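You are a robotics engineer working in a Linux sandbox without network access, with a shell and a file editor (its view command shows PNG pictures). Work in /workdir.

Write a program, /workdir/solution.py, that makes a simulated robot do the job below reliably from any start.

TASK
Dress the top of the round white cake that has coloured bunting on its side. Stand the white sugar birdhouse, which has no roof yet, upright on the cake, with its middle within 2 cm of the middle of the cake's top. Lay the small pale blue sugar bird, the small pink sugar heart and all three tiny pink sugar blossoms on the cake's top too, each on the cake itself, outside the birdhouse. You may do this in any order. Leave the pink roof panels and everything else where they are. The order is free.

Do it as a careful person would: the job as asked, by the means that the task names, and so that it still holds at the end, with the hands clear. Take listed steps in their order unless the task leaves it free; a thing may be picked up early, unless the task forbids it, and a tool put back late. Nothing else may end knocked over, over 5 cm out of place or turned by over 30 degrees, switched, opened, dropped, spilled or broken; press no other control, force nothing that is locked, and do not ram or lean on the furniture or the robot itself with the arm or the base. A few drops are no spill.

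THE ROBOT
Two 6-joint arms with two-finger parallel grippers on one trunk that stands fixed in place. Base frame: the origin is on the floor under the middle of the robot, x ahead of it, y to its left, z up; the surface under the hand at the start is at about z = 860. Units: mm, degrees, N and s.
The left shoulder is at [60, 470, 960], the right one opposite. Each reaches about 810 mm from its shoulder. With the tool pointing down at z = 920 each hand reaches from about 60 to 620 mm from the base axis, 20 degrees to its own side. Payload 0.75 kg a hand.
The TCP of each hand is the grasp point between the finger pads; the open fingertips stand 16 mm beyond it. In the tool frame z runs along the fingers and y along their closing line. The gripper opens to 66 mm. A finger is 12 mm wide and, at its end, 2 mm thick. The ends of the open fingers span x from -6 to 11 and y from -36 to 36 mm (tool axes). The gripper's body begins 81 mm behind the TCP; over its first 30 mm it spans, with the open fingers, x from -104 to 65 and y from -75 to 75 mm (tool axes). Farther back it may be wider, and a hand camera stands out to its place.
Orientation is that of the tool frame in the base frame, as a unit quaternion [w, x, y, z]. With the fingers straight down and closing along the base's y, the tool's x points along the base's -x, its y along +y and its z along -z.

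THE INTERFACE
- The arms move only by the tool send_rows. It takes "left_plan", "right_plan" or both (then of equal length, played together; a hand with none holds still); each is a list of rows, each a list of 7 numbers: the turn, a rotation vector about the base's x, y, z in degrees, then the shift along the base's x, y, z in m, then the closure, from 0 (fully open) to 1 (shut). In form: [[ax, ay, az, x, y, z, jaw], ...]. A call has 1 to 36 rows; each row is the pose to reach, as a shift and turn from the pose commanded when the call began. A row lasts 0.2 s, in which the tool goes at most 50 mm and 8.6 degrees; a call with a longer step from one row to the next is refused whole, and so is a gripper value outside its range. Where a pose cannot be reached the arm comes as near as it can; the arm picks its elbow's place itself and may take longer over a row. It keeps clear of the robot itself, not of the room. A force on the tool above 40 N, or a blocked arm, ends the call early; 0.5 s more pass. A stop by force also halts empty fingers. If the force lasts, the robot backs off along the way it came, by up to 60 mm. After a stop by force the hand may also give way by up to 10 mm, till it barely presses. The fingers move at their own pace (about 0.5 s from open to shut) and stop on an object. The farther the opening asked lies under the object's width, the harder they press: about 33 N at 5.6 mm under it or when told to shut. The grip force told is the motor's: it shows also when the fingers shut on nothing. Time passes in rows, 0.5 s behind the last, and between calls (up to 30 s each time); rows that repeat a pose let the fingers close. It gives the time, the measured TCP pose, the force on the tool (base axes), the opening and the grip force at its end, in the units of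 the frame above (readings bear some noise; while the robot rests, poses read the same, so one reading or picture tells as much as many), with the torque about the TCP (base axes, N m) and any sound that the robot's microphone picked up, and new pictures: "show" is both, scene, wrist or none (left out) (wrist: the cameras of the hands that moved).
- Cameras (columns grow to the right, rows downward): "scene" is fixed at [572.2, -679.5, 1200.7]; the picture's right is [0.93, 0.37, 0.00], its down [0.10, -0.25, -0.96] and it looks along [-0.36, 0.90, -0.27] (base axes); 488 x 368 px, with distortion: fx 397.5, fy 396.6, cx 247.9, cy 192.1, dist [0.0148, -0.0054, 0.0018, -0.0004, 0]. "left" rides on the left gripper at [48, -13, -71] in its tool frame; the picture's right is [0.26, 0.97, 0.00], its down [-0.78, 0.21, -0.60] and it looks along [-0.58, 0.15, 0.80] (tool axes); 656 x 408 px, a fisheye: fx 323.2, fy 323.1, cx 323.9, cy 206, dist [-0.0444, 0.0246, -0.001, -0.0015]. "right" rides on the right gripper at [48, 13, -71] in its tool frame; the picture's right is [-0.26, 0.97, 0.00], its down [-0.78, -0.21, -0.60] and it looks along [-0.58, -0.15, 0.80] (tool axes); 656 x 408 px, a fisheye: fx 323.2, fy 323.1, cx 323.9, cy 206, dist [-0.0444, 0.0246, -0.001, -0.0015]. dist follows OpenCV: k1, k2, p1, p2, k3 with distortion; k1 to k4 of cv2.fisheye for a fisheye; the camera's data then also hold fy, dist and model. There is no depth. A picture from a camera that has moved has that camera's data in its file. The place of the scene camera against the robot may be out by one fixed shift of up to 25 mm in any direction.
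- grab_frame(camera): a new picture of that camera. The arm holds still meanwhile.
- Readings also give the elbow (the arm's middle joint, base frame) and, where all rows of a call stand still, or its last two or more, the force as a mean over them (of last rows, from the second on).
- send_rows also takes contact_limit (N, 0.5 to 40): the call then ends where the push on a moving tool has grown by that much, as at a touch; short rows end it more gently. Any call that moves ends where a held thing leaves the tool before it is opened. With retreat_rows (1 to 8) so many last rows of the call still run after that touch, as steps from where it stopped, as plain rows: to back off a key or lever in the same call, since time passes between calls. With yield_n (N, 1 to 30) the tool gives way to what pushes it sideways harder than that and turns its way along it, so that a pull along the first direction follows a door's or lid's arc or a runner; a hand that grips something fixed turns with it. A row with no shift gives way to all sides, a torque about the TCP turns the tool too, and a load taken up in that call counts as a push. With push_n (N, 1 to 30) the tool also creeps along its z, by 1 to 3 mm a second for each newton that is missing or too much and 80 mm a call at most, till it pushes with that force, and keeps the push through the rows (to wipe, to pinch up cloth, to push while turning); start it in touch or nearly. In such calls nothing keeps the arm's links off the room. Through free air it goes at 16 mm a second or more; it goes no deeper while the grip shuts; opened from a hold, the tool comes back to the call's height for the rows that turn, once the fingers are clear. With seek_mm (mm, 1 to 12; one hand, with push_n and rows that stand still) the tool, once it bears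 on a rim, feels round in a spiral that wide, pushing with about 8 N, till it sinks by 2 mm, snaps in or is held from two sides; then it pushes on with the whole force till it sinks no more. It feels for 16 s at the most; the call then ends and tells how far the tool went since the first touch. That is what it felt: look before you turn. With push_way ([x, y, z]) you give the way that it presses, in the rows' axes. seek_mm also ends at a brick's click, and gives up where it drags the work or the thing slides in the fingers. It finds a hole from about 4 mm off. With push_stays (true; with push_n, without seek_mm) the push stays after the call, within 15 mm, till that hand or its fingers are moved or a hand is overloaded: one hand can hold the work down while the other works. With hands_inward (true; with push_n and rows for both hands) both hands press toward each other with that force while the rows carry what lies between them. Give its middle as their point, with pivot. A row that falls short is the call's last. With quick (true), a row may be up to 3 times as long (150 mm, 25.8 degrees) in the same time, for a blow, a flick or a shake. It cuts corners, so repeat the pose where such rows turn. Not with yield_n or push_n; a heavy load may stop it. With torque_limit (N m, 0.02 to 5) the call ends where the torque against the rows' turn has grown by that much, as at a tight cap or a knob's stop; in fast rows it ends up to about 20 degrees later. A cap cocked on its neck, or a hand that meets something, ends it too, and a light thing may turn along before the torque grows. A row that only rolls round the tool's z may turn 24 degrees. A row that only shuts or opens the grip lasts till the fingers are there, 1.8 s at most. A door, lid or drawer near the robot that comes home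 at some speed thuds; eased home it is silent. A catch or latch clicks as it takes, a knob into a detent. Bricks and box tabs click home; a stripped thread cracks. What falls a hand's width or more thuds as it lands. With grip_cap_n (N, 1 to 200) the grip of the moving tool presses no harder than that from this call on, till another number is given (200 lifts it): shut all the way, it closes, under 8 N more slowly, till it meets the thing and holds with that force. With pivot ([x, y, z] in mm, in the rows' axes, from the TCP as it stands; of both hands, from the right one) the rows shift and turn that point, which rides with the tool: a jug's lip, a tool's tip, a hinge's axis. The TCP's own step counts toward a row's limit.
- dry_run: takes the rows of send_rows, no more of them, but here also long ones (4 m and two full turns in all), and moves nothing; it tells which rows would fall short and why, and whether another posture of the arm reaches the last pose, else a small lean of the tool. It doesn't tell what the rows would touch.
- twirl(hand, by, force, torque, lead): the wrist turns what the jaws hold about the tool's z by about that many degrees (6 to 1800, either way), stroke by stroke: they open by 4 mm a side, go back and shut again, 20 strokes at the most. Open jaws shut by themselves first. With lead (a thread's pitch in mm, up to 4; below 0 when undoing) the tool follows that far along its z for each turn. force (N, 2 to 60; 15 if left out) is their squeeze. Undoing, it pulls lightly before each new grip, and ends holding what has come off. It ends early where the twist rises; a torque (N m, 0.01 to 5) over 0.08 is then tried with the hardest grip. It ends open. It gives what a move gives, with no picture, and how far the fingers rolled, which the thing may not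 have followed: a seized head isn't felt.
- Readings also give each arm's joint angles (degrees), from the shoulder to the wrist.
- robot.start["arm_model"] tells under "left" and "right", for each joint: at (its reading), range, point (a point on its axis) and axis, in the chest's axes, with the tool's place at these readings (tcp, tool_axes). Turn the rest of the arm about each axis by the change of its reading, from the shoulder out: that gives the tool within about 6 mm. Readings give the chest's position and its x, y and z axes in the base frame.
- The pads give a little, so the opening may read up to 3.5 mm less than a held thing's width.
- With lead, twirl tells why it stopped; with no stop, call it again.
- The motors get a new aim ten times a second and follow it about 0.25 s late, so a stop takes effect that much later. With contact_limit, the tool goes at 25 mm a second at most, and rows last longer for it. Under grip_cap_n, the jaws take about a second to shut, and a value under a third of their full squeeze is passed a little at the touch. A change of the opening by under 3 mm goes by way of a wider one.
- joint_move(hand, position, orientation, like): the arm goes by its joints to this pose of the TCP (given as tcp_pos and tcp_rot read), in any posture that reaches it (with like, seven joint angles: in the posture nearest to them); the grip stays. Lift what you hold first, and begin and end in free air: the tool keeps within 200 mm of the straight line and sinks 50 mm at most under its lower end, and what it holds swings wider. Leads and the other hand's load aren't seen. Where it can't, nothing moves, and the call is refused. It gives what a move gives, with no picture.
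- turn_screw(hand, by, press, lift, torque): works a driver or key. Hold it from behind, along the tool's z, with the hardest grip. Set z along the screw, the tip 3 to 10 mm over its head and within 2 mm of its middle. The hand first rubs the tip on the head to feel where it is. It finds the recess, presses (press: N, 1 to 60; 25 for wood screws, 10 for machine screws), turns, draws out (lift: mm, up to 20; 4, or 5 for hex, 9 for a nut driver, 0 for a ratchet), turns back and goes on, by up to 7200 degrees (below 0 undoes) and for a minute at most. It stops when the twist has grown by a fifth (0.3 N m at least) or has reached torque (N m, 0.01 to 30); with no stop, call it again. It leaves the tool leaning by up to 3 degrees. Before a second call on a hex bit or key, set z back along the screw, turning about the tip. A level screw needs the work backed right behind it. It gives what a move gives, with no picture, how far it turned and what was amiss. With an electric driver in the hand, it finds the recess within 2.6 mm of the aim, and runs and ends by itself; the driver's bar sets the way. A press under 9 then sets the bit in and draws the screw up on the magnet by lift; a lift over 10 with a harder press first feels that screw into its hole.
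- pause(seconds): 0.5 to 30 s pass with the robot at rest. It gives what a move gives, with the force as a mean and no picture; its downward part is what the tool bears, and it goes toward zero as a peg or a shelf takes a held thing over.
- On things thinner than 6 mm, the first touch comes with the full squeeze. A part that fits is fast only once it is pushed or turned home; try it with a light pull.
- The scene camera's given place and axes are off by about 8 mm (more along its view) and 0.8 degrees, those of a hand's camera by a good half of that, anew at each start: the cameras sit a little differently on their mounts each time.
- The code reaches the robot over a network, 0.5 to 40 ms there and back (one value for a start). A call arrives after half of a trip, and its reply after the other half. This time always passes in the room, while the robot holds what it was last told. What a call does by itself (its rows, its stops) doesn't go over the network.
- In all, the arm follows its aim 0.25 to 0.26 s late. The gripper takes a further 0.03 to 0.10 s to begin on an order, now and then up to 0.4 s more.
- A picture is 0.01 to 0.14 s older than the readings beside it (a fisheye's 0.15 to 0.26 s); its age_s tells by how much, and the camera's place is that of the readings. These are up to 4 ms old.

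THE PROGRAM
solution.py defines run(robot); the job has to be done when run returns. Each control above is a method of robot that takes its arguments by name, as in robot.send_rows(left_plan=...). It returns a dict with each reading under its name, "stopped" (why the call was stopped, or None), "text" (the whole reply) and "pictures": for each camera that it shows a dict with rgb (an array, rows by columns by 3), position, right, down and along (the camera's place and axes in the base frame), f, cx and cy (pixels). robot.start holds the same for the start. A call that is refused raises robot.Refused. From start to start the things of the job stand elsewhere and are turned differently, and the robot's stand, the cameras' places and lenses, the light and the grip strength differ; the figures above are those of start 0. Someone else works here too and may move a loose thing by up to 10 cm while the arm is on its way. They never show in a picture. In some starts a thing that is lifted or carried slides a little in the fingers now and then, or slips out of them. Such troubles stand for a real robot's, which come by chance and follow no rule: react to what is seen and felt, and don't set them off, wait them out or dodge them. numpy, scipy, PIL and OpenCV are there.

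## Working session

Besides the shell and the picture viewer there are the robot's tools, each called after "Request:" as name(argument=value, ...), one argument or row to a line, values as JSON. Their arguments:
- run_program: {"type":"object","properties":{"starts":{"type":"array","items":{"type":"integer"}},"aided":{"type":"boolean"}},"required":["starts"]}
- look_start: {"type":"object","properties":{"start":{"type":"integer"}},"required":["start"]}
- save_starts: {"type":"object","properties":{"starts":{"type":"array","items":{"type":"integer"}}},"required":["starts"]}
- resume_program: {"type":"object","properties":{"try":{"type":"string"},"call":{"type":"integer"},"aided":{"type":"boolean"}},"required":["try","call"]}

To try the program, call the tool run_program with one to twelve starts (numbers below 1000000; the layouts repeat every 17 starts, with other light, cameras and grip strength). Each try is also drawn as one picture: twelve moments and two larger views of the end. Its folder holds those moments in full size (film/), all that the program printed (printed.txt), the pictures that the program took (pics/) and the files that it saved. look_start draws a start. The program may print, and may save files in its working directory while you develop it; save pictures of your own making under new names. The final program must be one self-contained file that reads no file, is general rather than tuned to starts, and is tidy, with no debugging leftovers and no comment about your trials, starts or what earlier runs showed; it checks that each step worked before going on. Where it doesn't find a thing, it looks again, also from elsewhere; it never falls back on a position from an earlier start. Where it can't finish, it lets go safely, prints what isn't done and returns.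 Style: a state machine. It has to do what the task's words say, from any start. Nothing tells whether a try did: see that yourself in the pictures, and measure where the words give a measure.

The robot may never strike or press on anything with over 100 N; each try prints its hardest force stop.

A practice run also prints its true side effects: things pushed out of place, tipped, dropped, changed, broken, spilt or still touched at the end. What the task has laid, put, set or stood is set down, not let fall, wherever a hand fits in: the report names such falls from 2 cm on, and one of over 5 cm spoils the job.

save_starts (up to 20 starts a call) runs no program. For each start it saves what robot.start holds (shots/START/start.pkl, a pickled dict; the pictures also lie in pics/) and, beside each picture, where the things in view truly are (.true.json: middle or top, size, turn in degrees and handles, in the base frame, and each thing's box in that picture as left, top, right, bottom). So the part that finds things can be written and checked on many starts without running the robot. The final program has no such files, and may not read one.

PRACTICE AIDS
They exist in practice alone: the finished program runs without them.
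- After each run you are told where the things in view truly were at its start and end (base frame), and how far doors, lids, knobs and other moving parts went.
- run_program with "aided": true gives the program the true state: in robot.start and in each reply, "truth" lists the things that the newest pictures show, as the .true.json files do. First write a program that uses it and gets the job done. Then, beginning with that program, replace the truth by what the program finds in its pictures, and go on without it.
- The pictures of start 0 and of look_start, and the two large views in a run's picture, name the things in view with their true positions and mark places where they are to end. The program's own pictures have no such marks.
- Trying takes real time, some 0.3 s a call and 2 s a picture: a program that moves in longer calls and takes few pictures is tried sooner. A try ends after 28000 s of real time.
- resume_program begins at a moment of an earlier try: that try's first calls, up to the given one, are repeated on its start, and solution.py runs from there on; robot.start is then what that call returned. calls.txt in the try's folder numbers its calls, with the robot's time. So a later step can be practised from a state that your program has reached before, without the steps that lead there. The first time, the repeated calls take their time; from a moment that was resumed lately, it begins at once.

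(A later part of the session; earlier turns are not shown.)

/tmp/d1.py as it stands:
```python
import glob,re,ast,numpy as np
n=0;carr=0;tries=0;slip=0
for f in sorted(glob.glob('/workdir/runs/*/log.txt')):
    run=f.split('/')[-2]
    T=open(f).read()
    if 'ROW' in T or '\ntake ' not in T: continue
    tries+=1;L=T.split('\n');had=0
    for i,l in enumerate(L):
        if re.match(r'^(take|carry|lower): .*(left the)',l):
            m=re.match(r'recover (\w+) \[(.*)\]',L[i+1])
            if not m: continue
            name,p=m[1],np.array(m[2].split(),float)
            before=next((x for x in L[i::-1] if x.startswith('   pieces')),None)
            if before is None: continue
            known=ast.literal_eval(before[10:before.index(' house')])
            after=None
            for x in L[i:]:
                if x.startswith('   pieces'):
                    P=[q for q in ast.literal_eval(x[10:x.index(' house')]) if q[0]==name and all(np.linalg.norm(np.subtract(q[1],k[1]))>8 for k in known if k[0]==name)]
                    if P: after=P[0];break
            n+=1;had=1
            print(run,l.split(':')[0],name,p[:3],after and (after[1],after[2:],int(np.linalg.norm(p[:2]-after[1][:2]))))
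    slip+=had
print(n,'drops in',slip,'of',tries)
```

```bash
cd /workdir; cat src/f_job.py
```

```text
# ------------------------------------------------------------------ the job

# Stances of the left hand; the right hand's are their mirror images.
PARK = (200, 430, 1100, 0, 0)
SURVEY = ((280, 290, 1080, 10, 0), (400, 320, 1030, -70, 10), (440, 170, 1030, -120, 0),
          (330, 90, 1050, 40, 0), (260, 130, 1050, -30, 12))
LOOKOUTS = ((300, 200, 1020, -90, 0), (400, 120, 1020, 0, 0), (470, 260, 1020, -40, 0),
            (370, 230, 1020, 60, 0), (240, 80, 1020, -60, 0), (470, 110, 1010, -90, 8),
            (330, 370, 1020, -20, 0), (250, 250, 1020, -130, 0))
HOUSE_GRIP = 12.0       # N
MOST_ATTEMPTS = {"bird": 10, "heart": 10, "blossom": 20, "birdhouse": 8}
MOST_STEPS = 800


def mirrored(hand, stance):
    return np.array(stance, float) * [1, SIDE[hand], 1, SIDE[hand], 1]


class Job:
    """The state machine. Each state is a method that returns the next state, or None at the end."""

    def __init__(self, robot):
        self.robot = robot
        self.arms = {hand: Arm(robot, hand) for hand in SIDE}
        self.arm = None                     # the one at work; the other is parked
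        self.calibration = self.scene = self.planner = None
        self.thing = self.plan = None       # what is being fetched, and by which grasp or nudge
        self.held_width = 0.0
        self.for_cake = True                # whether it is bound for the cake, or for the table
        self.spot = None                    # where it is being set down
        self.attempts = Counter()           # by the things' names
        self.misses = Counter()             # likewise, grasps that failed in a row
        self.lookouts = []                  # not yet tried in the present search
        self.viewpoints = []                # likewise, for the look at the finished cake
        self.touched = 0.0                  # when the hand last let go of something

    def run(self):
        state, failed_in_a_row = self.survey, 0
        for step in itertools.count():
            if step == MOST_STEPS:
                state = self.give_up
            DBG(state.__name__, self.thing and self.thing.name, self.arm and self.arm.stance.round())
            try:
                state, failed_in_a_row = state(), 0
            except (Interrupted, self.robot.Refused) as trouble:
                print(f"{state.__name__}: {trouble}")
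                failed_in_a_row += 1
                state = (None if state == self.give_up
                         else self.recover if failed_in_a_row < 4 else self.give_up)
            if state is None:
                break
        undone = self.undone(self.touched)
        print("Not done, or not seen done: " + ", ".join(undone) if undone else "The cake is dressed.")

    # -------------------------------------------------------------- helpers

    def use(self, hand):
        if self.arm is not None and self.arm.hand != hand:
            self.travel(mirrored(self.arm.hand, PARK))
        self.arm = self.arms[hand]

    def travel(self, goal, look=False):
        """Go to a stance over everything that stands in the way, and take a picture there."""
        arm, loaded = self.arm, self.scene.load is not None
        route = self.planner.route(arm.hand, arm.stance, goal, max(arm.opening, arm.aimed_opening),
                                   self.plan.hang if loaded else 0)
        arm.go(*route[:2], speed=18 if loaded else 24, show=look and len(route) == 2)
        if len(route) > 2:
            arm.go(goal, speed=10, show=look)
        view = self.calibration.view(arm.hand, arm.reply) if look else None
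        if loaded:
            self.follow_load(view)
        if look:
            self.scene.notice(view)

    def rise(self, by, speed=8):
        self.arm.go(raised(self.arm.hand, self.arm.stance, self.arm.stance[2] + by), speed=speed)

    def safe_height(self):
        """From where on the fingers may open and move freely."""
        house = self.scene.house
        return HEADROOM + (CAKE_TOP + HOUSE_SIZE[2] if house is None or on_cake(house) else CAKE_TOP)

    def look_from(self, hand, stance):
        """Take a picture from a stance, or from the safe height over it, with the fingers open."""
        self.use(hand)
        if self.arm.stance[2] < self.safe_height():
            self.rise(self.safe_height() - self.arm.stance[2], speed=20)
        self.arm.aimed_opening = FULL_OPENING
        self.travel(raised(hand, stance, max(stance[2], self.safe_height())), look=True)

    def look_at(self, hand, stance, rise):
        """Look at a stance's pinch point, from some way back along the fingers."""
        rise = max(rise, self.safe_height() - stance[2])
        back = rise * np.tan(np.radians(stance[4])) * heading(stance[3])
        self.look_from(hand, stance + np.r_[-back, rise, 0, 0])

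    def cake_viewpoints(self, hand):
        """Stances from which the birdhouse on the cake stands out against the table."""
        middle = self.scene.cake.place
        yaws = [bearing(middle - shoulder(hand)) + swing for swing in (0, -50, 50, -85, 85)]
        return [(hand, stance_at(hand, np.r_[middle[:2] - 90 * heading(yaw), 1060], yaw, 8))
                for yaw in yaws]

    def new_search(self, around):
        lookouts = [(hand, mirrored(hand, stance)) for hand in SIDE for stance in SURVEY[1:] + LOOKOUTS]
        self.viewpoints = self.cake_viewpoints("left") + self.cake_viewpoints("right")
        self.lookouts = sorted(lookouts + self.viewpoints, key=lambda lookout: norm(
            lookout[1][:2] + 20 * heading(lookout[1][3]) - around[:2]))

    def holding(self):
        return self.scene.load is not None and abs(self.arm.opening / self.held_width - 1) < 0.3

    def follow_load(self, view=None):
        """Check that the load is still held; a picture tells how the birdhouse has slid."""
        if not self.holding():
            raise Interrupted(f"the {self.thing.name} has left the fingers")
        grasp, house = self.plan, self.scene.house
        if self.thing is house:
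            (tcp, axes), stance = self.arm.pose(), self.arm.measured()
            house.place = tcp + axes @ grasp.foot
            house.yaw, house.pitch = stance[3], grasp.upright - stance[4]
            if view:
                house.place, house.pitch = find_held_house(view, stance[:3], house)
                grasp.foot, grasp.upright = (house.place - tcp) @ axes, stance[4] + house.pitch
            DBG("   house in hand", house.place - stance[:3], house.place, round(house.pitch), grasp.upright)

    def destination(self):
        """The spot for the load and the stance there; it goes back if it can't get on the cake."""
        self.for_cake &= (self.scene.house is not None
                          and self.attempts[self.thing.name] <= MOST_ATTEMPTS[self.thing.name])
        placing = self.for_cake and self.planner.placing(self.thing, self.plan)[1]
        self.for_cake = bool(placing)
        return placing or self.planner.putting_back(self.thing, self.plan, self.arm.stance[:3])

    def hovering(self, spot, stance):
        return raised(self.arm.hand, stance, spot[2] + self.plan.hang + HEADROOM)

    def things(self):
        return [thing for thing in self.scene.pieces + [self.scene.house]
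                if thing and thing is not self.scene.load]

    def seen_again(self, within):
        """The thing being fetched as the newest picture shows it, or None."""
        near = [thing for thing in self.things() if thing.name == self.thing.name
                and thing.seen == self.scene.clock and norm(thing.place - self.thing.place) < within]
        return min(near, key=lambda thing: norm(thing.place - self.thing.place), default=None)

    def undone(self, seen_after=-1.0):
        wanted = Counter({name: kind.count for name, kind in KINDS.items()}, birdhouse=1)
        if self.scene:
            wanted -= Counter(thing.name for thing in self.things()
                              if thing.seen > seen_after and self.planner.in_place(thing))
        return list(wanted.elements())

    def grasp_of(self, thing, hands=SIDE):
        """A grasp, unless a decoration has twice escaped one as it lies."""
        hopeless = isinstance(thing, Piece) and self.misses[thing.name] >= 2
        return None if hopeless else self.planner.grasp(thing, hands)

    def replan(self, thing):
        """Plan anew for the hand at work, with the thing as it is seen now."""
        if thing is None or self.scene.house is None:
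            raise Interrupted(f"the {self.thing.name} or the birdhouse has been moved")
        self.thing = thing
        if self.for_cake and self.planner.in_place(thing):
            return self.choose
        plan = self.grasp_of(thing, [self.arm.hand])
        if plan is None and isinstance(self.plan, Nudge):
            plan = self.planner.nudge(thing, [self.arm.hand])
        if plan is None:
            raise Interrupted(f"the {thing.name} can't be taken as it is")
        self.plan = plan
        return self.align

    # -------------------------------------------------------------- states

    def survey(self):
        """Look over the table with both hands, calibrate, and find the cake and the things."""
        views = []
        for hand, arm in self.arms.items():
            arm.jump(mirrored(hand, PARK))
        for stances in (SURVEY, LOOKOUTS[:4]):
            for hand, arm in self.arms.items():
                for stance in stances:
                    arm.go(mirrored(hand, stance), show=True)
                    views.append(View(hand, arm.reply))
                arm.go(mirrored(hand, PARK))
            self.calibration = Calibration(views)
            cake = next((fit for fit in find_solids("cake", views, [], (0,))
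                         if fit.support > 0.4 and has_bunting(fit, views)), None)
            DBG("agreement", [self.calibration.agreement(hand) for hand in SIDE], self.calibration.offsets)
            if cake and min(map(self.calibration.agreement, SIDE)) > 100:
                break
        else:
            print("The cake wasn't found, or the pictures of the table don't agree.")
            return None
        self.scene = Scene(cake, views)
        self.planner = Planner(self.scene)
        for hand, arm in self.arms.items():
            arm.offsets = self.calibration.offsets[hand]
            arm.jump(mirrored(hand, PARK))
        self.new_search(cake.place)
        return self.choose

    def choose(self):
        """Pick the next thing to fetch: the decorations, largest first, and then the birdhouse.

        Until then it is set aside if it stands in the way of a decoration, or may hide one.
        """
        scene, planner = self.scene, self.planner
        DBG("   pieces", [(p.name, p.place.round().tolist(), int(p.flat)) for p in scene.pieces], "house", scene.house and scene.house.place, "cake", scene.cake.place)
        wanted = [name for name in self.undone() if self.attempts[name] < MOST_ATTEMPTS[name]]
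        if not wanted:
            return self.inspect
        if scene.house is None:
            return self.search
        pieces = [piece for piece in scene.pieces if piece.name in wanted and not planner.in_place(piece)]
        pieces.sort(key=lambda piece: (list(KINDS).index(piece.name), -piece.place[1]))
        unfound = Counter(wanted) - Counter(thing.name for thing in pieces + [scene.house])
        hemmed = [piece for piece in pieces
                  if piece.flat and norm(piece.place - scene.house.place) < HOUSE_NEAR]
        tries = self.attempts["birdhouse"]
        in_the_way = hemmed and tries < 4 or unfound and not self.lookouts and tries < 2
        due = "birdhouse" in wanted and not (unfound and self.lookouts or planner.in_place(scene.house))
        hindrance = [scene.house] if in_the_way else []
        for plan_for, things in ((self.grasp_of, pieces),
                                 (planner.nudge, [piece for piece in pieces if piece not in hemmed]),
                                 (self.grasp_of, hindrance), (planner.nudge, hemmed),
                                 (self.grasp_of, [scene.house] if due else [])):
            for thing in things:
                plan = plan_for(thing)
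                if plan:
                    self.thing, self.plan, self.for_cake = thing, plan, things is not hindrance
                    self.attempts[thing.name] += 1
                    return self.approach
        return self.search

    def search(self):
        """Look from one more place for what is missing."""
        if not self.lookouts:
            return self.inspect
        self.look_from(*self.lookouts.pop(0))
        return self.choose

    def approach(self):
        """See from a safe height that the thing is still where it was."""
        self.look_at(self.plan.hand, self.plan.stance, 60 + self.plan.depth)
        unrefuted = self.thing if self.thing in self.things() else None
        return self.replan(self.seen_again(30) or unrefuted)

    def align(self):
        """Hover just over the thing and measure it once more."""
        arm, plan, before = self.arm, self.plan, self.thing
        arm.grip(plan.opening)
        self.travel(raised(arm.hand, plan.stance, plan.stance[2] + 22 + plan.depth), look=True)
        thing = self.seen_again(14)
        if thing is None and before in self.things():
            self.misses[before.name] += 1
            if on_cake(before) if isinstance(before, Solid) else isinstance(plan, Nudge) and before.flat:
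                thing = before      # white on white doesn't show from above; a nudge needs no nicety
        if thing is None:
            self.scene.forget(before)
            raise Interrupted(f"the {before.name} isn't under the hand")
        self.thing = thing
        plan.stance[:3] += thing.place - before.place
        if isinstance(thing, Piece) and isinstance(plan, Grasp):
            plan.stance[3] += np.clip(wrap(thing.yaw - before.yaw, KINDS[thing.name].yaws.step), -18, 18)
        DBG("   moved", thing.place - before.place, plan.stance, type(plan).__name__, getattr(plan, "stroke", ""), "gap", self.planner.clearance(plan.stance, gripper_points(plan.opening), thing).round(1))
        if self.planner.clearance(plan.stance, gripper_points(plan.opening), thing) < 1:
            raise Interrupted(f"there is no room around the {thing.name}")
        if isinstance(plan, Nudge):
            return self.nudge
        if isinstance(thing, Piece) and not thing.flat:
            self.misses[thing.name] += 1
            raise Interrupted(f"the {thing.name} doesn't lie flat")
        return self.take

    def sink_to_surface(self, stance):
        self.arm.lower(stance, (14, 9, 5))
        self.arm.touch(stance[2], 3)

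    def draw_back(self, stance):
        """Leave what the hand has touched for a stance over it, and take up a known aim again."""
        self.touched = self.arm.reply["clock"]
        self.arm.go(stance, speed=8)
        self.arm.jump(stance)

    def nudge(self):
        """Push a decoration along its surface to where, or until, it can be taken."""
        arm, plan = self.arm, self.plan
        self.sink_to_surface(plan.stance)
        self.scene.forget(self.thing)
        self.misses[self.thing.name] = 0
        arm.go(arm.stance + plan.stroke, speed=4, **pressing(1))
        DBG("   nudged", arm.measured()[:3] - arm.stance[:3], arm.reply[arm.hand + "_wrist_force"])
        arm.go(arm.stance - 0.1 * plan.stroke + [0, 0, 3, 0, 0])
        self.draw_back(raised(arm.hand, arm.stance, plan.stance[2] + 30))
        self.new_search(arm.stance)
        self.look_at(arm.hand, plan.stance + plan.stroke, 60)
        return self.choose

    def take(self):
        """Sink around the thing, down to the surface for a decoration, close on it and lift it."""
        arm, grasp, thing = self.arm, self.plan, self.thing
        if isinstance(thing, Piece):
            self.sink_to_surface(grasp.stance)
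            arm.close(KINDS[thing.name].grip, grasp.width, **pressing(1))
            least = KINDS[thing.name].span
        else:
            arm.lower(grasp.stance, (grasp.depth + 10, grasp.depth / 2, 4, 0))
            arm.close(HOUSE_GRIP, grasp.width)
            least = grasp.width - 5
        self.held_width = arm.opening
        self.misses[thing.name] += 1
        DBG("   width", arm.opening, round(grasp.width, 1), arm.measured()[:3] - grasp.stance[:3])
        if not least < arm.opening < grasp.width + 1.5:
            raise Interrupted(f"the fingers missed the {thing.name}")
        self.scene.lift(thing)
        self.rise(15, speed=6)
        self.follow_load()
        self.misses[thing.name] = 0
        return self.carry

    def carry(self):
        """Bring the load over its spot, high enough for any slide, and look from there."""
        self.travel(self.hovering(*self.destination()), look=True)
        return self.lower

    def lower(self):
        """Sink until the load bears; try again if the birdhouse then isn't fairly on its spot."""
        arm, thing, (self.spot, goal) = self.arm, self.thing, self.destination()
        DBG("   lay", self.spot, goal, self.arm.opening)
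        if norm(self.hovering(self.spot, goal)[:3] - arm.stance[:3]) > (110 if self.for_cake else 50):
            return self.carry
        if isinstance(thing, Piece):
            self.travel(raised(arm.hand, goal, goal[2] + HEADROOM))
            arm.lower(goal, (10, 6))
            arm.touch(goal[2], 3)
            self.follow_load()
            return self.let_go
        arm.go(withdrawn(arm.hand, goal, goal[2] + 30), speed=10)
        arm.lower(goal, (17, 12))
        arm.touch(goal[2], 5)
        arm.send([arm.aim] * 2, show=True)
        self.follow_load(self.calibration.view(arm.hand, arm.reply))
        astray = norm(thing.place - self.spot) > 12 or abs(thing.pitch) > 20
        if astray and self.attempts[thing.name] < MOST_ATTEMPTS[thing.name] + 3:
            raise Interrupted("the birdhouse has slid in the fingers")
        return self.let_go

    def let_go(self):
        arm, grasp, thing, stance = self.arm, self.plan, self.thing, self.arm.measured()
        place = np.r_[stance[:2] if isinstance(thing, Piece) else thing.place[:2], self.spot[2]]
        arm.grip(min(max(grasp.opening - 4 - grasp.width, 8) + arm.opening, FULL_OPENING))
        self.scene.release(place, grasp.outline @ about_z(stance[3])[:2, :2].T)
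        self.draw_back(raised(arm.hand, arm.stance, place[2] + 25) if isinstance(thing, Piece)
                       else withdrawn(arm.hand, arm.stance, place[2] + HOUSE_SIZE[2] + HEADROOM))
        return self.verify

    def verify(self):
        """Look at what was set down: a decoration from straight above, and from aside if need be."""
        self.new_search(self.thing.place)
        if isinstance(self.thing, Piece) or not on_cake(self.thing):
            self.look_at(self.arm.hand, np.r_[self.arm.stance[:4], 0], 35)
        for viewpoint in self.cake_viewpoints(self.arm.hand):
            if self.scene.clock > self.touched and self.seen_again(20):
                return self.choose
            self.look_from(*viewpoint)
        print(f"The {self.thing.name} is hard to see where it was set down.")
        return self.choose

    def inspect(self):
        """See each thing on the cake once more after the last one was let go."""
        unseen = [thing for thing in self.things() if on_cake(thing) and thing.seen < self.touched]
        if not unseen or not self.viewpoints:
            return self.finish
        self.viewpoints.sort(key=lambda point: norm(point[1][:2] - unseen[0].place[:2]))
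        self.look_from(*self.viewpoints.pop(0))
        return self.choose

    def recover(self):
        """After trouble: keep a thing that is still held, else open; rise and look."""
        if self.arm is None:
            return self.survey if self.scene is None else self.choose
        arm, holding = self.arm, self.holding()
        if not holding:
            self.scene.lose(arm.stance[2])
            if arm.aimed_opening == 0:
                arm.grip(self.plan.opening)
        spot = arm.stance
        self.rise(max(10, self.safe_height() + (self.plan.hang if holding else 0) - spot[2]), speed=12)
        arm.jump(arm.stance)
        if holding:
            self.attempts[self.thing.name] += 1
            return self.carry
        self.new_search(spot)
        self.look_at(arm.hand, arm.stance, 50)
        return self.choose

    def give_up(self):
        """The last resort: set a load straight down on whatever is under it, and rise."""
        if self.arm is not None:
            if self.holding():
                self.arm.put_down(self.plan.opening)
                self.scene.lose(TABLE)
            self.arm.climb(self.safe_height() - self.arm.measured()[2])
        return None

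    def finish(self):
        if self.arm is not None:
            self.travel(mirrored(self.arm.hand, PARK))
        return None


def run(robot):
    Job(robot).run()
```

```bash
cd /workdir; cat dev/exp_drop2.py; cat dev/load.py; cat /tmp/s.sh; cat /tmp/t9.py; cat /tmp/v.py; ls runs | tail -25
```

```text
class Job(Job):
    dropped = None

    def carry(self):
        if self.dropped is None:
            self.dropped = Counter()
            self.rng = np.random.default_rng(int(abs(self.robot.start["left_tcp_pos"][0] * 100 + self.robot.start["right_tcp_pos"][1] * 7)))
        name, arm = self.thing.name, self.arm
        if isinstance(self.thing, Piece) and self.dropped[name] < {"blossom": 2}.get(name, 1):
            self.dropped[name] += 1
            goal = self.hovering(*self.destination())
            way = bearing(arm.stance[:2] - self.scene.cake.place[:2]) + self.rng.uniform(-25, 25)
            target = self.scene.cake.place[:2] + self.rng.uniform(72, 92) * heading(way)
            print("EXP drop", name, target)
            self.travel(raised(arm.hand, np.r_[target, goal[2:]], goal[2]))
            arm.grip(arm.opening + 8)
            arm.grip(0)
            self.follow_load()
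        return super().carry()
import sys,pickle,time,glob,json,os
STAT=STAT2=DBG=DBG2=lambda *a,**k:None
for f in sorted(glob.glob('/workdir/src/[a-e]_*.py')): exec(compile(open(f).read(),f,'exec'))
np.set_printoptions(precision=2,suppress=True,linewidth=200)
def views_of(run):
    L=pickle.load(open(f'/workdir/runs/{run}/log.pkl','rb'))
    V=[]
    for n,k,o in L[1:]:
        for h in SIDE:
            if h in (o.get('pictures') or {}): V.append(View(h,o))
    return L,V
def truth_of(s):
    T={}
    for f in glob.glob(f'/workdir/shots/{s%17}/pics/*.true.json')+glob.glob(f'/workdir/shots/{s%17}/*.true.json'):
        j=json.load(open(f))
        for o in (j if isinstance(j,list) else j.get('things',j)):
            T[(o['name'],tuple(np.round(o.get('centre') or o.get('top'))))]=o
    return list(T.values())
def truth_of(s):
    T={}
    for f in glob.glob(f'/workdir/shots/{s%17}/pics/*.true.json'):
        for o in json.load(open(f))['things']:
            if o['name'].startswith(('sugar b','sugar h','display cake')): T[(o['name'],tuple(np.round(o.get('centre') or o.get('top'))))]=o
    return list(T.values())
def calibrated(s):
    L,V=views_of(f'006_start{s}')
    off,mounts,P=pickle.load(open(f'/tmp/cal{s}.pkl','rb'))
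    for v,p in zip(V,P): v.place,v.axes,v.slack=p; v.mask_fingers(mounts[v.hand])
    return V
def sheet(ims,cols,name,scale=1):
    ims=list(ims)
    while len(ims)%cols: ims.append(np.zeros_like(ims[0]))
    im=np.vstack([np.hstack(ims[i:i+cols]) for i in range(0,len(ims),cols)])
    if scale!=1: im=cv2.resize(im,None,fx=scale,fy=scale,interpolation=cv2.INTER_AREA if scale<1 else cv2.INTER_NEAREST)
    cv2.imwrite(name,np.ascontiguousarray(im[...,::-1]))
STARTS=(0,2,3,5,6,7,9,13,14,15)
def replay(run):
    L,V=views_of(run);f=f'/tmp/cal_{run}.pkl'
    if os.path.exists(f):
        C=Calibration.__new__(Calibration);C.offsets,C.mounts,sl=pickle.load(open(f,'rb'))
        for v,s in zip(V,sl): v.slack=s
    else:
        C=Calibration(V[:10]);pickle.dump((C.offsets,C.mounts,[v.slack for v in V[:10]]),open(f,'wb'))
    for v in V: v.mask_fingers(C.mounts[v.hand]);C.locate(v)
    return L,V,C
grep -E '^[a-z_]+: |^EXP|^(nudge|give_up|take|search) |hard to|   lay|^Not|^The|   pieces' runs/$1/log.txt | python3 -c "
import sys,re,ast
out=[];last=None
for l in sys.stdin:
    l=l.rstrip()
    if l.startswith('   pieces'):
        P=ast.literal_eval(l[10:l.index(' house')]);s='{'+' '.join('%s%s(%d,%d)'%(p[0][:2],'' if p[2] else '!',*p[1][:2]) for p in sorted(P) if p[1][2]<900 or not p[2])+'}'
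        k=re.sub(r'\d\b','',s)
        if k!=last: out.append(s)
        last=k
    elif l.startswith('search'): out.append('s')
    elif l.startswith('   lay'): out.append('LAY')
    elif l.startswith('carry: st'): out.append('lost')
    elif ': ' in l: out.append('<'+l.split(': ',1)[1][:34].replace('the ','')+'>')
    else: out.append(re.sub(r'\.\d*| +(?= )','',l).replace('[ ','['))
print(' '.join(out).replace('s s s s','ssss'))
"
exec(open('/workdir/dev/load.py').read())
exec(open('/workdir/src/f_job.py').read())
class Fake: start=None
for run in sys.argv[1:]:
    L,V,C=replay(run);V=V[:10]
    J=Job(Fake);J.scene=S=Scene(find_solids('cake',V,[],(0,))[0],V);J.planner=P=Planner(S)
    out=[]
    for step in range(16):
        t=time.time();st=J.choose();t=time.time()-t
        if st!=J.approach: break
        th,g=J.thing,J.plan
        if isinstance(g,Nudge):
            out.append(f'NUDGE {th.name} {th.place[:2].round()}');th.place=th.place+np.r_[g.stroke[:2]*0.8,0];continue
        awk=P.awkwardness(g.hand,g.stance,gripper_points(g.opening),th)
        S.lift(th)
        if J.for_cake: c,(sp,pl)=P.placing(th,g)
        else: sp,pl=P.putting_back(th,g,g.stance[:3]);c=0
        out.append(f"{'' if J.for_cake else 'ASIDE%s '%sp[:2]}{th.name[:2] if th is not S.house else 'house%d'%g.height}:{g.hand[0]}{g.stance[4]:.0f}"+(f' awk{awk:.0f}' if awk>3 else '')+(f' c{c:.0f}' if c>3 else '')+(f' t{t:.0f}' if t>8 else ''))
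        S.release(sp,g.outline@about_z(pl[3])[:2,:2].T)
        if th is S.house: th.yaw=pl[3]
        for p in S.pieces+[S.house]: p.seen=0
    print(run[4:],', '.join(out),'UNDONE %s'%J.undone() if J.undone() else '',flush=True)
exec(open('/workdir/dev/load.py').read())
L,V=views_of(sys.argv[1])
idx=eval(sys.argv[2]);print(len(V))
ims=[]
for i in idx:
    im=V[i].rgb.copy();cv2.putText(im,str(i),(5,25),0,0.8,(255,255,0),2);ims.append(im)
sheet(ims,int(sys.argv[3]) if len(sys.argv)>3 else 3,'/tmp/a.png',float(sys.argv[4]) if len(sys.argv)>4 else 0.8)
022_start26
022_start29
022_start3
022_start4
022_start5
023_start19
023_start21
023_start22
023_start26
023_start28
023_start29
023_start31
023_start33
023_start34
023_start36
023_start37
023_start38
024_start0
024_start1
024_start14
024_start15
024_start2
024_start3
024_start7
024_start9
```

```bash
cd /workdir; python /tmp/d1.py 2>&1 | tail -50
```

```text
020_start9 carry blossom [ 374.  -23. 1068.] ([419.0, 32.0, 960.0], (1,), 71)
021_start26 take heart [286. 199. 871.] ([437.0, -10.0, 960.0], (1,), 257)
021_start29 carry heart [468. 211. 974.] ([498.0, 190.0, 860.0], (1,), 36)
021_start31 carry bird [445.  67. 974.] ([449.0, 22.0, 860.0], (1,), 45)
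021_start47 take heart [438. 104. 861.] ([435.0, 122.0, 860.0], (1,), 18)
021_start58 carry bird [383.  97. 973.] ([379.0, 108.0, 860.0], (1,), 11)
021_start58 take bird [378. 105. 871.] ([360.0, 39.0, 960.0], (1,), 68)
023_start19 carry blossom [356. -95. 968.] ([359.0, -100.0, 860.0], (1,), 5)
023_start29 lower heart [367.  45. 972.] ([372.0, 55.0, 960.0], (1,), 11)
023_start31 carry bird [457.  89. 977.] ([311.0, 86.0, 860.0], (1,), 146)
023_start38 carry bird [422. 121. 972.] ([420.0, 128.0, 860.0], (1,), 7)
024_start0 carry bird [393.  52. 977.] ([415.0, 124.0, 860.0], (1,), 75)
024_start0 carry heart [396.  56. 977.] ([416.0, 56.0, 860.0], (1,), 20)
024_start0 carry blossom [388.  64. 977.] ([417.0, 145.0, 860.0], (1,), 86)
024_start0 carry blossom [399.  68. 977.] ([398.0, 71.0, 860.0], (1,), 3)
024_start1 carry bird [379. 126. 977.] ([414.0, 164.0, 860.0], (0,), 51)
024_start1 carry heart [365. 133. 977.] ([364.0, 133.0, 860.0], (0,), 1)
024_start1 carry blossom [309. -29. 977.] ([315.0, -27.0, 860.0], (0,), 6)
024_start1 carry blossom [332. -34. 977.] ([330.0, -35.0, 860.0], (1,), 2)
024_start1 carry heart [397. 126. 875.] ([393.0, 33.0, 960.0], (1,), 93)
024_start14 take bird [506.  83. 869.] ([488.0, 68.0, 860.0], (1,), 23)
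024_start14 take bird [504.  84. 868.] ([488.0, 68.0, 860.0], (1,), 22)
024_start14 carry heart [389.  65. 977.] ([322.0, 90.0, 860.0], (0,), 71)
024_start14 carry blossom [321.  72. 977.] ([414.0, -95.0, 860.0], (1,), 191)
024_start14 carry blossom [394. -64. 977.] ([414.0, -95.0, 860.0], (1,), 36)
024_start14 take bird [490.  66. 871.] ([395.0, 85.0, 860.0], (1,), 96)
024_start14 carry bird [397.  44. 977.] ([395.0, 85.0, 860.0], (1,), 41)
024_start15 carry heart [391.  61. 977.] ([404.0, 62.0, 860.0], (1,), 13)
024_start15 carry blossom [401.  61. 977.] ([406.0, 84.0, 860.0], (1,), 23)
024_start15 carry blossom [404.  68. 977.] ([440.0, 94.0, 860.0], (0,), 44)
024_start15 carry bird [394.  58. 977.] ([489.0, 119.0, 860.0], (0,), 112)
024_start2 carry bird [397.  53. 977.] ([422.0, 78.0, 860.0], (1,), 35)
024_start2 carry bird [415.  74. 975.] ([369.0, 128.0, 860.0], (1,), 70)
024_start2 carry heart [289.  54. 977.] None
024_start2 carry blossom [344.  78. 977.] ([289.0, -71.0, 860.0], (1,), 158)
024_start2 carry blossom [291. -67. 977.] ([289.0, -71.0, 860.0], (1,), 4)
024_start3 carry bird [387. 122. 977.] ([393.0, 144.0, 860.0], (1,), 22)
024_start3 carry heart [372. 126. 977.] ([325.0, 188.0, 860.0], (0,), 77)
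024_start3 carry blossom [379. 128. 977.] ([378.0, 129.0, 860.0], (1,), 1)
024_start3 carry blossom [400.  -3. 977.] ([438.0, -3.0, 860.0], (1,), 38)
024_start7 carry bird [392.  50. 977.] ([429.0, 52.0, 860.0], (0,), 37)
024_start7 carry heart [351.  78. 977.] ([352.0, 79.0, 860.0], (0,), 1)
024_start7 carry blossom [389.  57. 977.] ([274.0, -58.0, 860.0], (1,), 162)
024_start7 carry blossom [275. -56. 977.] ([274.0, -58.0, 860.0], (1,), 2)
024_start9 carry bird [410.  75. 977.] ([434.0, 69.0, 860.0], (0,), 24)
024_start9 carry heart [406.  77. 977.] ([415.0, 87.0, 860.0], (1,), 13)
024_start9 carry blossom [434.  53. 977.] ([465.0, 63.0, 860.0], (1,), 32)
024_start9 carry blossom [454.  42. 977.] ([561.0, 66.0, 860.0], (1,), 109)
024_start9 take heart [428.  86. 859.] ([427.0, 77.0, 860.0], (1,), 9)
68 drops in 31 of 87
```

```bash
cd /workdir; for s in 0 1 2 3 7 9 14 15; do echo "== $s"; bash /tmp/s.sh 024_start$s | cut -c1-2300; done
```

```text
== 0
{bi(509,205) bl(376,-132) bl(407,235) bl(457,-239) he(431,161)} take bird [510 204 882 59 0] EXP drop bird [407 33] <bird has left fingers> {bl(376,-132) bl(408,233) bl(457,-239) he(431,161)} take heart [431 164 882 18 0] EXP drop heart [403 47] <heart has left fingers> {bi(415,124) bl(376,-132) bl(407,234) bl(457,-239) he(416,56)} take bird [416 123 882 -134 8] LAY {bl(376,-132) bl(407,234) bl(457,-239) he(417,58)} take heart [416 55 882 -134 21] <fingers missed heart> {bl(376,-132) bl(407,234) bl(457,-239)} take blossom [407 235 882 -41 0] EXP drop blossom [387 63] <blossom has left fingers> {bl(376,-132) bl(457,-239) he(464,72)} take heart [461 70 882 -169 0] LAY {bl(376,-132) bl(417,145) bl(457,-239)} take blossom [416 144 882 -100 8] EXP drop blossom [398 67 ] <blossom has left fingers> {bl(376,-132) bl(398,71) bl(457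,-239)} <there is no room around blosso> {bl(376,-132) bl(398,69) bl(457,-239)} take blossom [378 -131 882 103 0] LAY {bl(398,69) bl(457,-239)} take blossom [458 -240 882 -0 8] LAY {bl(398,69)} take blossom [397 69 882 -119 26] LAY {} take birdhouse [332 -240 973 -0 15] LAY The cake is dressed
== 1
{bi(367,325) bl(243,-180) bl(303,-180) bl(414,167) he(336,160)} take bird [370 323 882 14 0] EXP drop bird [378 125] <bird has left fingers> {bl(243,-180) bl(303,-180) bl(416,167) he(336,160)} take heart [337 160 882 -120 21] EXP drop heart [365 132] <heart has left fingers> {bi!(414,164) bl(243,-180) bl(303,-180) bl(416,167)} take blossom [242 -181 882 60 8] EXP drop blossom [309 -29] <blossom has left fingers> {bi!(414,164) bl(302,-182) bl!(315,-27) bl(416,167)} take blossom [303 -180 882 5 15] EXP drop blossom [331 -33] <blossom has left fingers> {bi!(414,164) bl!(315,-27) bl(330,-35) bl(416,167)} nudge blossom [346 -41 882 100 26] {bi!(414,164) bl!(314,-28) bl(328,-37) bl(416,167)} nudge blossom [344 -40 882 100 26] {bi!(414,164) bl!(314,-28) bl(416,167)} nudge blossom [337 -38 882 80 26] {bi!(414,164) bl!(306,-29) bl(416,167)} <blossom isn't under hand> {bi!(414,164) bl(416,167)} s {bi!(414,164) bl!(307,-27) bl(416,167)} <blossom isn't under hand> {bi!(414,164) bl(416,167)} s {bi!(414,164) bl!(307,-26) bl(416,167)} <blossom isn't under hand> {bi!(414,164) bl(416,167)} s {bi!(414,164) bl!(307,-26) bl(416,167)} <blossom isn't under hand> {bi!(414,164) bl(416,167)} s {bi!(414,164) bl!(306,-26) bl(416,167)} <blossom isn't under hand> {bi!(414,164) bl(416,167)} s {bi!(414,164) bl!(307,-26) bl(416,167)} <blossom isn't under hand> {bi!(414,164) bl(416,167)} s {bi!(414,164) bl!(307,-27) bl(416,167)} <blossom isn't under hand> {bi!(414,164) bl(416,167)} s {bi!(414,164) bl!(306,-26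) bl(416,167)} <blossom isn't under hand> {bi!(414,164) bl(416,167)} s {bi!(414,164) bl!(307,-26) bl(416,167)} <blossom isn't under hand> {bi!(414,164) bl(416,167)} s {bi!(414,164) bl!(306,-26) bl(416,167)} <blossom isn't under hand> {bi!(414,164) bl(416,167)} s {bi!(414,164) bl!(307,-26) bl(416,167)} nudge blossom [321 -34 882 90 26] {bi!(414,164) bl(283,-34) bl!(304,-23) bl(416,167)} take blossom [283 -31 882 53 15] LAY {bi!(414,164) bl!(304,-21) bl(416,167)} nudge blossom [289 -17 882 50 26] {bi!(414,164) bl(321,-33) bl(416,167)} nudge blossom [335 -39 882 80 26] {bi!(414,164) bl(301,-29) bl(416,167)} take blossom [302 -27 882 52 26] LAY {bi!(414,164) bl(416,167)} s s {bi!(414,164) bl(416,167) he!(364,133)} nudge heart [384 129 882 -110 26] {bi!(414,164) bl(416,167) he!(349,133)} nudge
== 2
{bi(494,256) bl(263,-222) bl(349,298) bl(435,-232) he(261,173)} take bird [494 254 882 -40 0] EXP drop bird [397 52 ] <bird has left fingers> {bi(422,78) bl(263,-222) bl(349,298) bl(435,-232) he(261,173)} take bird [422 77 882 -125 15] lost {bl(263,-222) bl(349,298) bl(435,-232) he(261,173)} take heart [262 171 882 -34 0] EXP drop heart [288 54 ] <heart has left fingers> {bi(369,128) bl(263,-222) bl(347,297) bl(435,-232)} <bird isn't under hand> {bi(282,168) bl(263,-222) bl(347,297) bl(435,-232)} take bird [281 166 882 -108 0] LAY {bl(263,-222) bl(347,297) bl(435,-232)} take blossom [350 297 882 -41 8] EXP drop blossom [344 78] <blossom has left fingers> {bl(263,-222) bl(435,-232)} take blossom [263 -220 882 56 0] EXP drop blossom [291 -67] <blossom has left fingers> {bl(289,-71) bl(435,-232)} take blossom [289 -70 882 52 21] LAY {bl(435,-230)} take blossom [436 -230 882 20 0] LAY {} s s {bl(227,224)} take blossom [230 226 882 -39 8] LAY {} ssss ssss ssss ssss ssss ssss ssss ssss s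 s take birdhouse [476 -75 973 0 15] LAY ssss ssss ssss ssss ssss ssss ssss ssss s s take birdhouse [376 -178 973 29 15] LAY ssss ssss ssss ssss ssss ssss ssss ssss s s take birdhouse [378 -180 973 29 15] LAY ssss ssss ssss ssss ssss ssss ssss ssss s s s <heart>
== 3
{bi(471,317) bl(392,-231) bl(463,284) bl(468,-162) he(353,282)} take bird [472 315 882 22 0] EXP drop bird [386 121] <bird has left fingers> {bi(393,144) bl(392,-231) bl(463,283) bl(468,-162) he(353,282)} take bird [393 142 882 -106 21] LAY {bl(392,-231) bl(463,283) bl(468,-162) he(353,282)} take heart [352 282 882 -6 0] EXP drop heart [371 126] <heart has left fingers> {bl(392,-231) bl(460,283) bl(468,-162) he!(325,188)} take blossom [463 283 882 -23 0] EXP drop blossom [379 127] <blossom has left fingers> {bl(378,129) bl(392,-231) bl(468,-162) he!(324,188)} take blossom [469 -161 882 79 15] EXP drop blossom [400 -2] <blossom has left fingers> {bl(378,129) bl(392,-231) bl(438,-3) he!(324,188)} take blossom [391 -231 882 34 15] LAY {bl(378,129) bl(438,-4) he!(324,188)} nudge heart [321 177 882 -20 31] {bl(378,129) bl(438,-4) he(332,215)} take heart [333 215 882 -62 8] LAY {bl(376,130) bl(438,-4)} nudge blossom [364 135 882 -110 31] {bl(403,121) bl(438,-4)} take blossom [402 120 882 -145 26] LAY {bl(438,-4)} take birdhouse [369 -96 973 181 26] LAY take blossom [439 -1 882 110 31] <fingers missed blossom> {bl(431,48)} take birdhouse [435 -151 973 121 21] LAY ssss {bl(430,50)} ssss ssss ssss ssss ssss ssss ssss s s s <blossom>
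== 7
{bi(420,126) bl(240,-72) bl(433,-109) bl(481,237) he(260,150)} take bird [419 126 882 -70 15] EXP drop bird [392 50] <bird has left fingers> {bi!(429,52) bl(240,-72) bl(433,-109) bl(481,237) he(260,150)} <heart isn't under hand> {bi!(429,52) bl(240,-72) bl(433,-109) bl(481,237) he(336,175)} take heart [336 174 882 -32 0] EXP drop heart [351 77] <heart has left fingers> {bi!(429,52) bl(240,-72) bl(433,-109) bl(481,237) he!(352,79)} take blossom [481 236 882 -20 0] EXP drop blossom [388 57] <blossom has left fingers> {bi!(429,52) bl(240,-72) bl(433,-109) he!(352,80)} take blossom [241 -73 882 51 15] EXP drop blossom [275 -55] <blossom has left fingers> {bi!(429,52) bl(274,-58) bl(433,-110) he!(352,80)} <there is no room around bird> {bi!(428,42) bl(274,-58) bl(397,59) bl(433,-110) he!(352,80)} nudge bird [410 52 882 -100 38] {bi(445,61) bl(274,-58) bl(397,59) bl(433,-110) he!(353,80)} nudge bird [424 70 882 -120 21] {bi(468,46) bl(274,-58) bl(399,60) bl(433,-110) he!(353,80)} nudge bird [445 55 882 -110 26] {bi(492,37) bl(274,-58) bl(399,60) bl(433,-110) he!(354,79)} nudge bird [467 41 882 -100 31] {bi(515,47) bl(274,-58) bl(399,60) bl(433,-110) he!(355,81)} take bird [511 51 882 5 21] LAY {bl(274,-58) bl(399,60) bl(433,-110) he!(355,81)} <heart isn't under hand> {bl(274,-58) bl(399,60) bl(433,-110)} nudge blossom [390 71 882 -130 26] {bl(274,-58) bl(418,43) bl(433,-110) he!(355,81)} take blossom [417 41 882 -143 31] LAY {bl(274,-58) bl(433,-110) he!(355,80)} <heart isn't under hand> {bl(274,-58) bl(433,-110)} nudge blossom [260 -50 882 40 26] {bl!(288,-73) bl(433,-110)} nudge blossom [275 -66 882 50 26] {bl!(307,-83) bl(433,-110)} <blossom isn't under hand> {bl(434,-112)} take birdhouse [454 -155 973 -1 8] LAY take blossom [436 -108 882 116 8] LAY {bl!(309,-80)} <blossom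 isn't under hand> {} s {bl!(308,-80)} <blossom isn't under hand> {} s {bl!(308,-81)} <blossom isn't under hand> {} s s {bl!(308,-81)} nudge blossom [292 -81 882 60 26] {} s s {bl!(308,-81)} <blossom isn't under hand> {} s {bl!(308,-81)} nudge blossom [291 -81 882 60 26] {} s s {bl!(308,-81)} nudge blossom [292 -81 882 60 26] nudge blossom [292 -81 882 60 26] <blossom isn't under hand> {} s {bl!(308,-80)} <blossom isn't under hand> {} s {bl!(308,-81)} <blossom isn't under hand> {} s s {bl!(308,-
== 9
{bi(435,192) bl(405,-279) bl(469,-140) bl(499,140) he(370,180)} take bird [436 191 882 45 8] EXP drop bird [409 75] <bird has left fingers> {bi!(434,69) bl(405,-279) bl(469,-140) bl(497,138) he(370,180)} take heart [371 181 882 11 0] EXP drop heart [406 77] <heart has left fingers> {bi!(434,69) bl(405,-279) bl(469,-140) bl(498,139)} take blossom [499 139 882 -21 8] EXP drop blossom [447 37 ] <blossom has left fingers> {bi!(434,69) bl(405,-279) bl(465,63) bl(469,-140) he(415,87)} take blossom [466 64 882 -95 31] EXP drop blossom [454 42] <blossom has left fingers> {bi!(434,69) bl(405,-279) bl(469,-140) bl(561,66) he(416,89)} take blossom [558 68 882 -29 21] LAY {bi!(434,69) bl(405,-279) bl(469,-140) he(416,89)} take blossom [468 -139 882 59 15] LAY {bi!(434,69) bl(405,-279) he(416,89)} take blossom [404 -278 882 37 8] LAY {bi!(434,69) he(416,89)} nudge heart [397 88 882 -70 31] {bi!(434,69) he(429,89)} take heart [428 86 882 -71 38] <stopped in row 1 (left hand): > <heart can't be taken as it is> {bi!(437,63) he(427,77)} take birdhouse [548 -98 973 0 26] LAY s {bi!(437,63) he(430,77)} s {bi!(437,63) he(429,77)} ssss ssss ssss ssss ssss ssss ssss ssss s <bird, heart>
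== 14
{bi(507,84) bl(295,282) bl(393,-111) bl(462,-322) he(521,201)} take bird [507 83 882 -100 15] <stopped in row 4 (left hand): > take bird [505 84 882 -101 15] <stopped in row 4 (left hand): > take heart [523 198 882 -46 0] EXP drop heart [388 64] <heart has left fingers> {bi(503,84) bl(295,282) bl(393,-111) bl(462,-322)} take blossom [296 282 882 -52 0] EXP drop blossom [321 71] <blossom has left fingers> {bi(503,84) bl(393,-111) bl(462,-322)} take blossom [395 -111 882 84 15] EXP drop blossom [394 -64] <blossom has left fingers> {bi(503,84) bl(462,-322)} take blossom [463 -322 882 11 0] LAY {bi(503,84) bl(414,-95)} take blossom [415 -92 882 138 8] LAY {bi(503,84)} nudge bird [521 101 882 -50 15] {bi(488,68)} take bird [489 67 882 -99 15] <stopped in row 4 (left hand): > {bi(490,68) he!(322,90)} take bird [488 67 882 -102 15] EXP drop bird [396 44] <bird has left fingers> {he!(322,90)} <heart isn't under hand> {bi(395,85)} nudge bird [375 85 882 -90 26] {bi(423,81) he!(322,88)} nudge bird [406 95 882 -130 8] {bi(440,60) he!(322,88)} take bird [438 59 882 -88 38] LAY {he!(322,88)} <heart isn't under hand> {} ssss {he!(322,91)} <heart isn't under hand> {} s s {he!(322,90)} <heart isn't under hand> {} ssss {he!(322,91)} <heart isn't under hand> {} s s {he!(322,90)} <heart isn't under hand> {} s s {he!(322,90)} <heart isn't under hand> {} s s {he!(322,90)} <heart isn't under hand> {} s s {he!(322,90)} <there is no room around heart> ssss ssss ssss ssss ssss ssss ssss ssss s s take birdhouse [474 -200 973 -1 8] LAY ssss ssss ssss ssss ssss ssss ssss ssss s s take birdhouse [407 -208 973 29 15] LAY ssss ssss ssss ssss ssss ssss ssss ssss s s take birdhouse [407 -208 973 29 15] LAY ssss ssss ssss ssss ssss ssss ssss ssss s s s <heart, blossom>
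== 15
{bi(373,109) bl(342,-293) bl(403,-254) bl(481,128) he(405,149)} take heart [407 151 882 17 0] EXP drop heart [390 60] <heart has left fingers> {bi(373,109) bl(342,-293) bl(403,-254) bl(479,128) he(404,62)} take blossom [481 127 882 -45 0] EXP drop blossom [416 42] <blossom has left fingers> {bi(374,110) bl(342,-293) bl(403,-254) bl(406,84) he(405,62)} take blossom [407 83 882 -103 21] EXP drop blossom [403 67] <blossom has left fingers> {bi(375,109) bl(342,-293) bl(403,-254) he(405,62)} take heart [406 62 882 -130 21] LAY {bi(375,109) bl(342,-293) bl(403,-254) bl!(440,94)} take blossom [403 -253 882 -40 15] LAY {bi(375,109) bl(342,-291) bl!(440,94)} take blossom [343 -293 882 22 0] LAY {bi(375,109) bl!(440,94)} nudge bird [350 109 882 -90 15] {bi(399,110) bl!(438,91)} take bird [398 110 882 -165 26] EXP drop bird [394 58] <bird has left fingers> {bl!(435,91)} nudge blossom [428 77 882 -90 31] {bi!(489,119) bl(444,82)} take blossom [445 80 882 -119 8] LAY {bi!(489,119)} <bird isn't under hand> {bi!(489,122)} <bird isn't under hand> <bird isn't under hand> <bird isn't under hand> <bird isn't under hand> <bird isn't under hand> <bird isn't under hand> <bird isn't under hand> take birdhouse [454 -306 973 -1 15] LAY <bird>
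```

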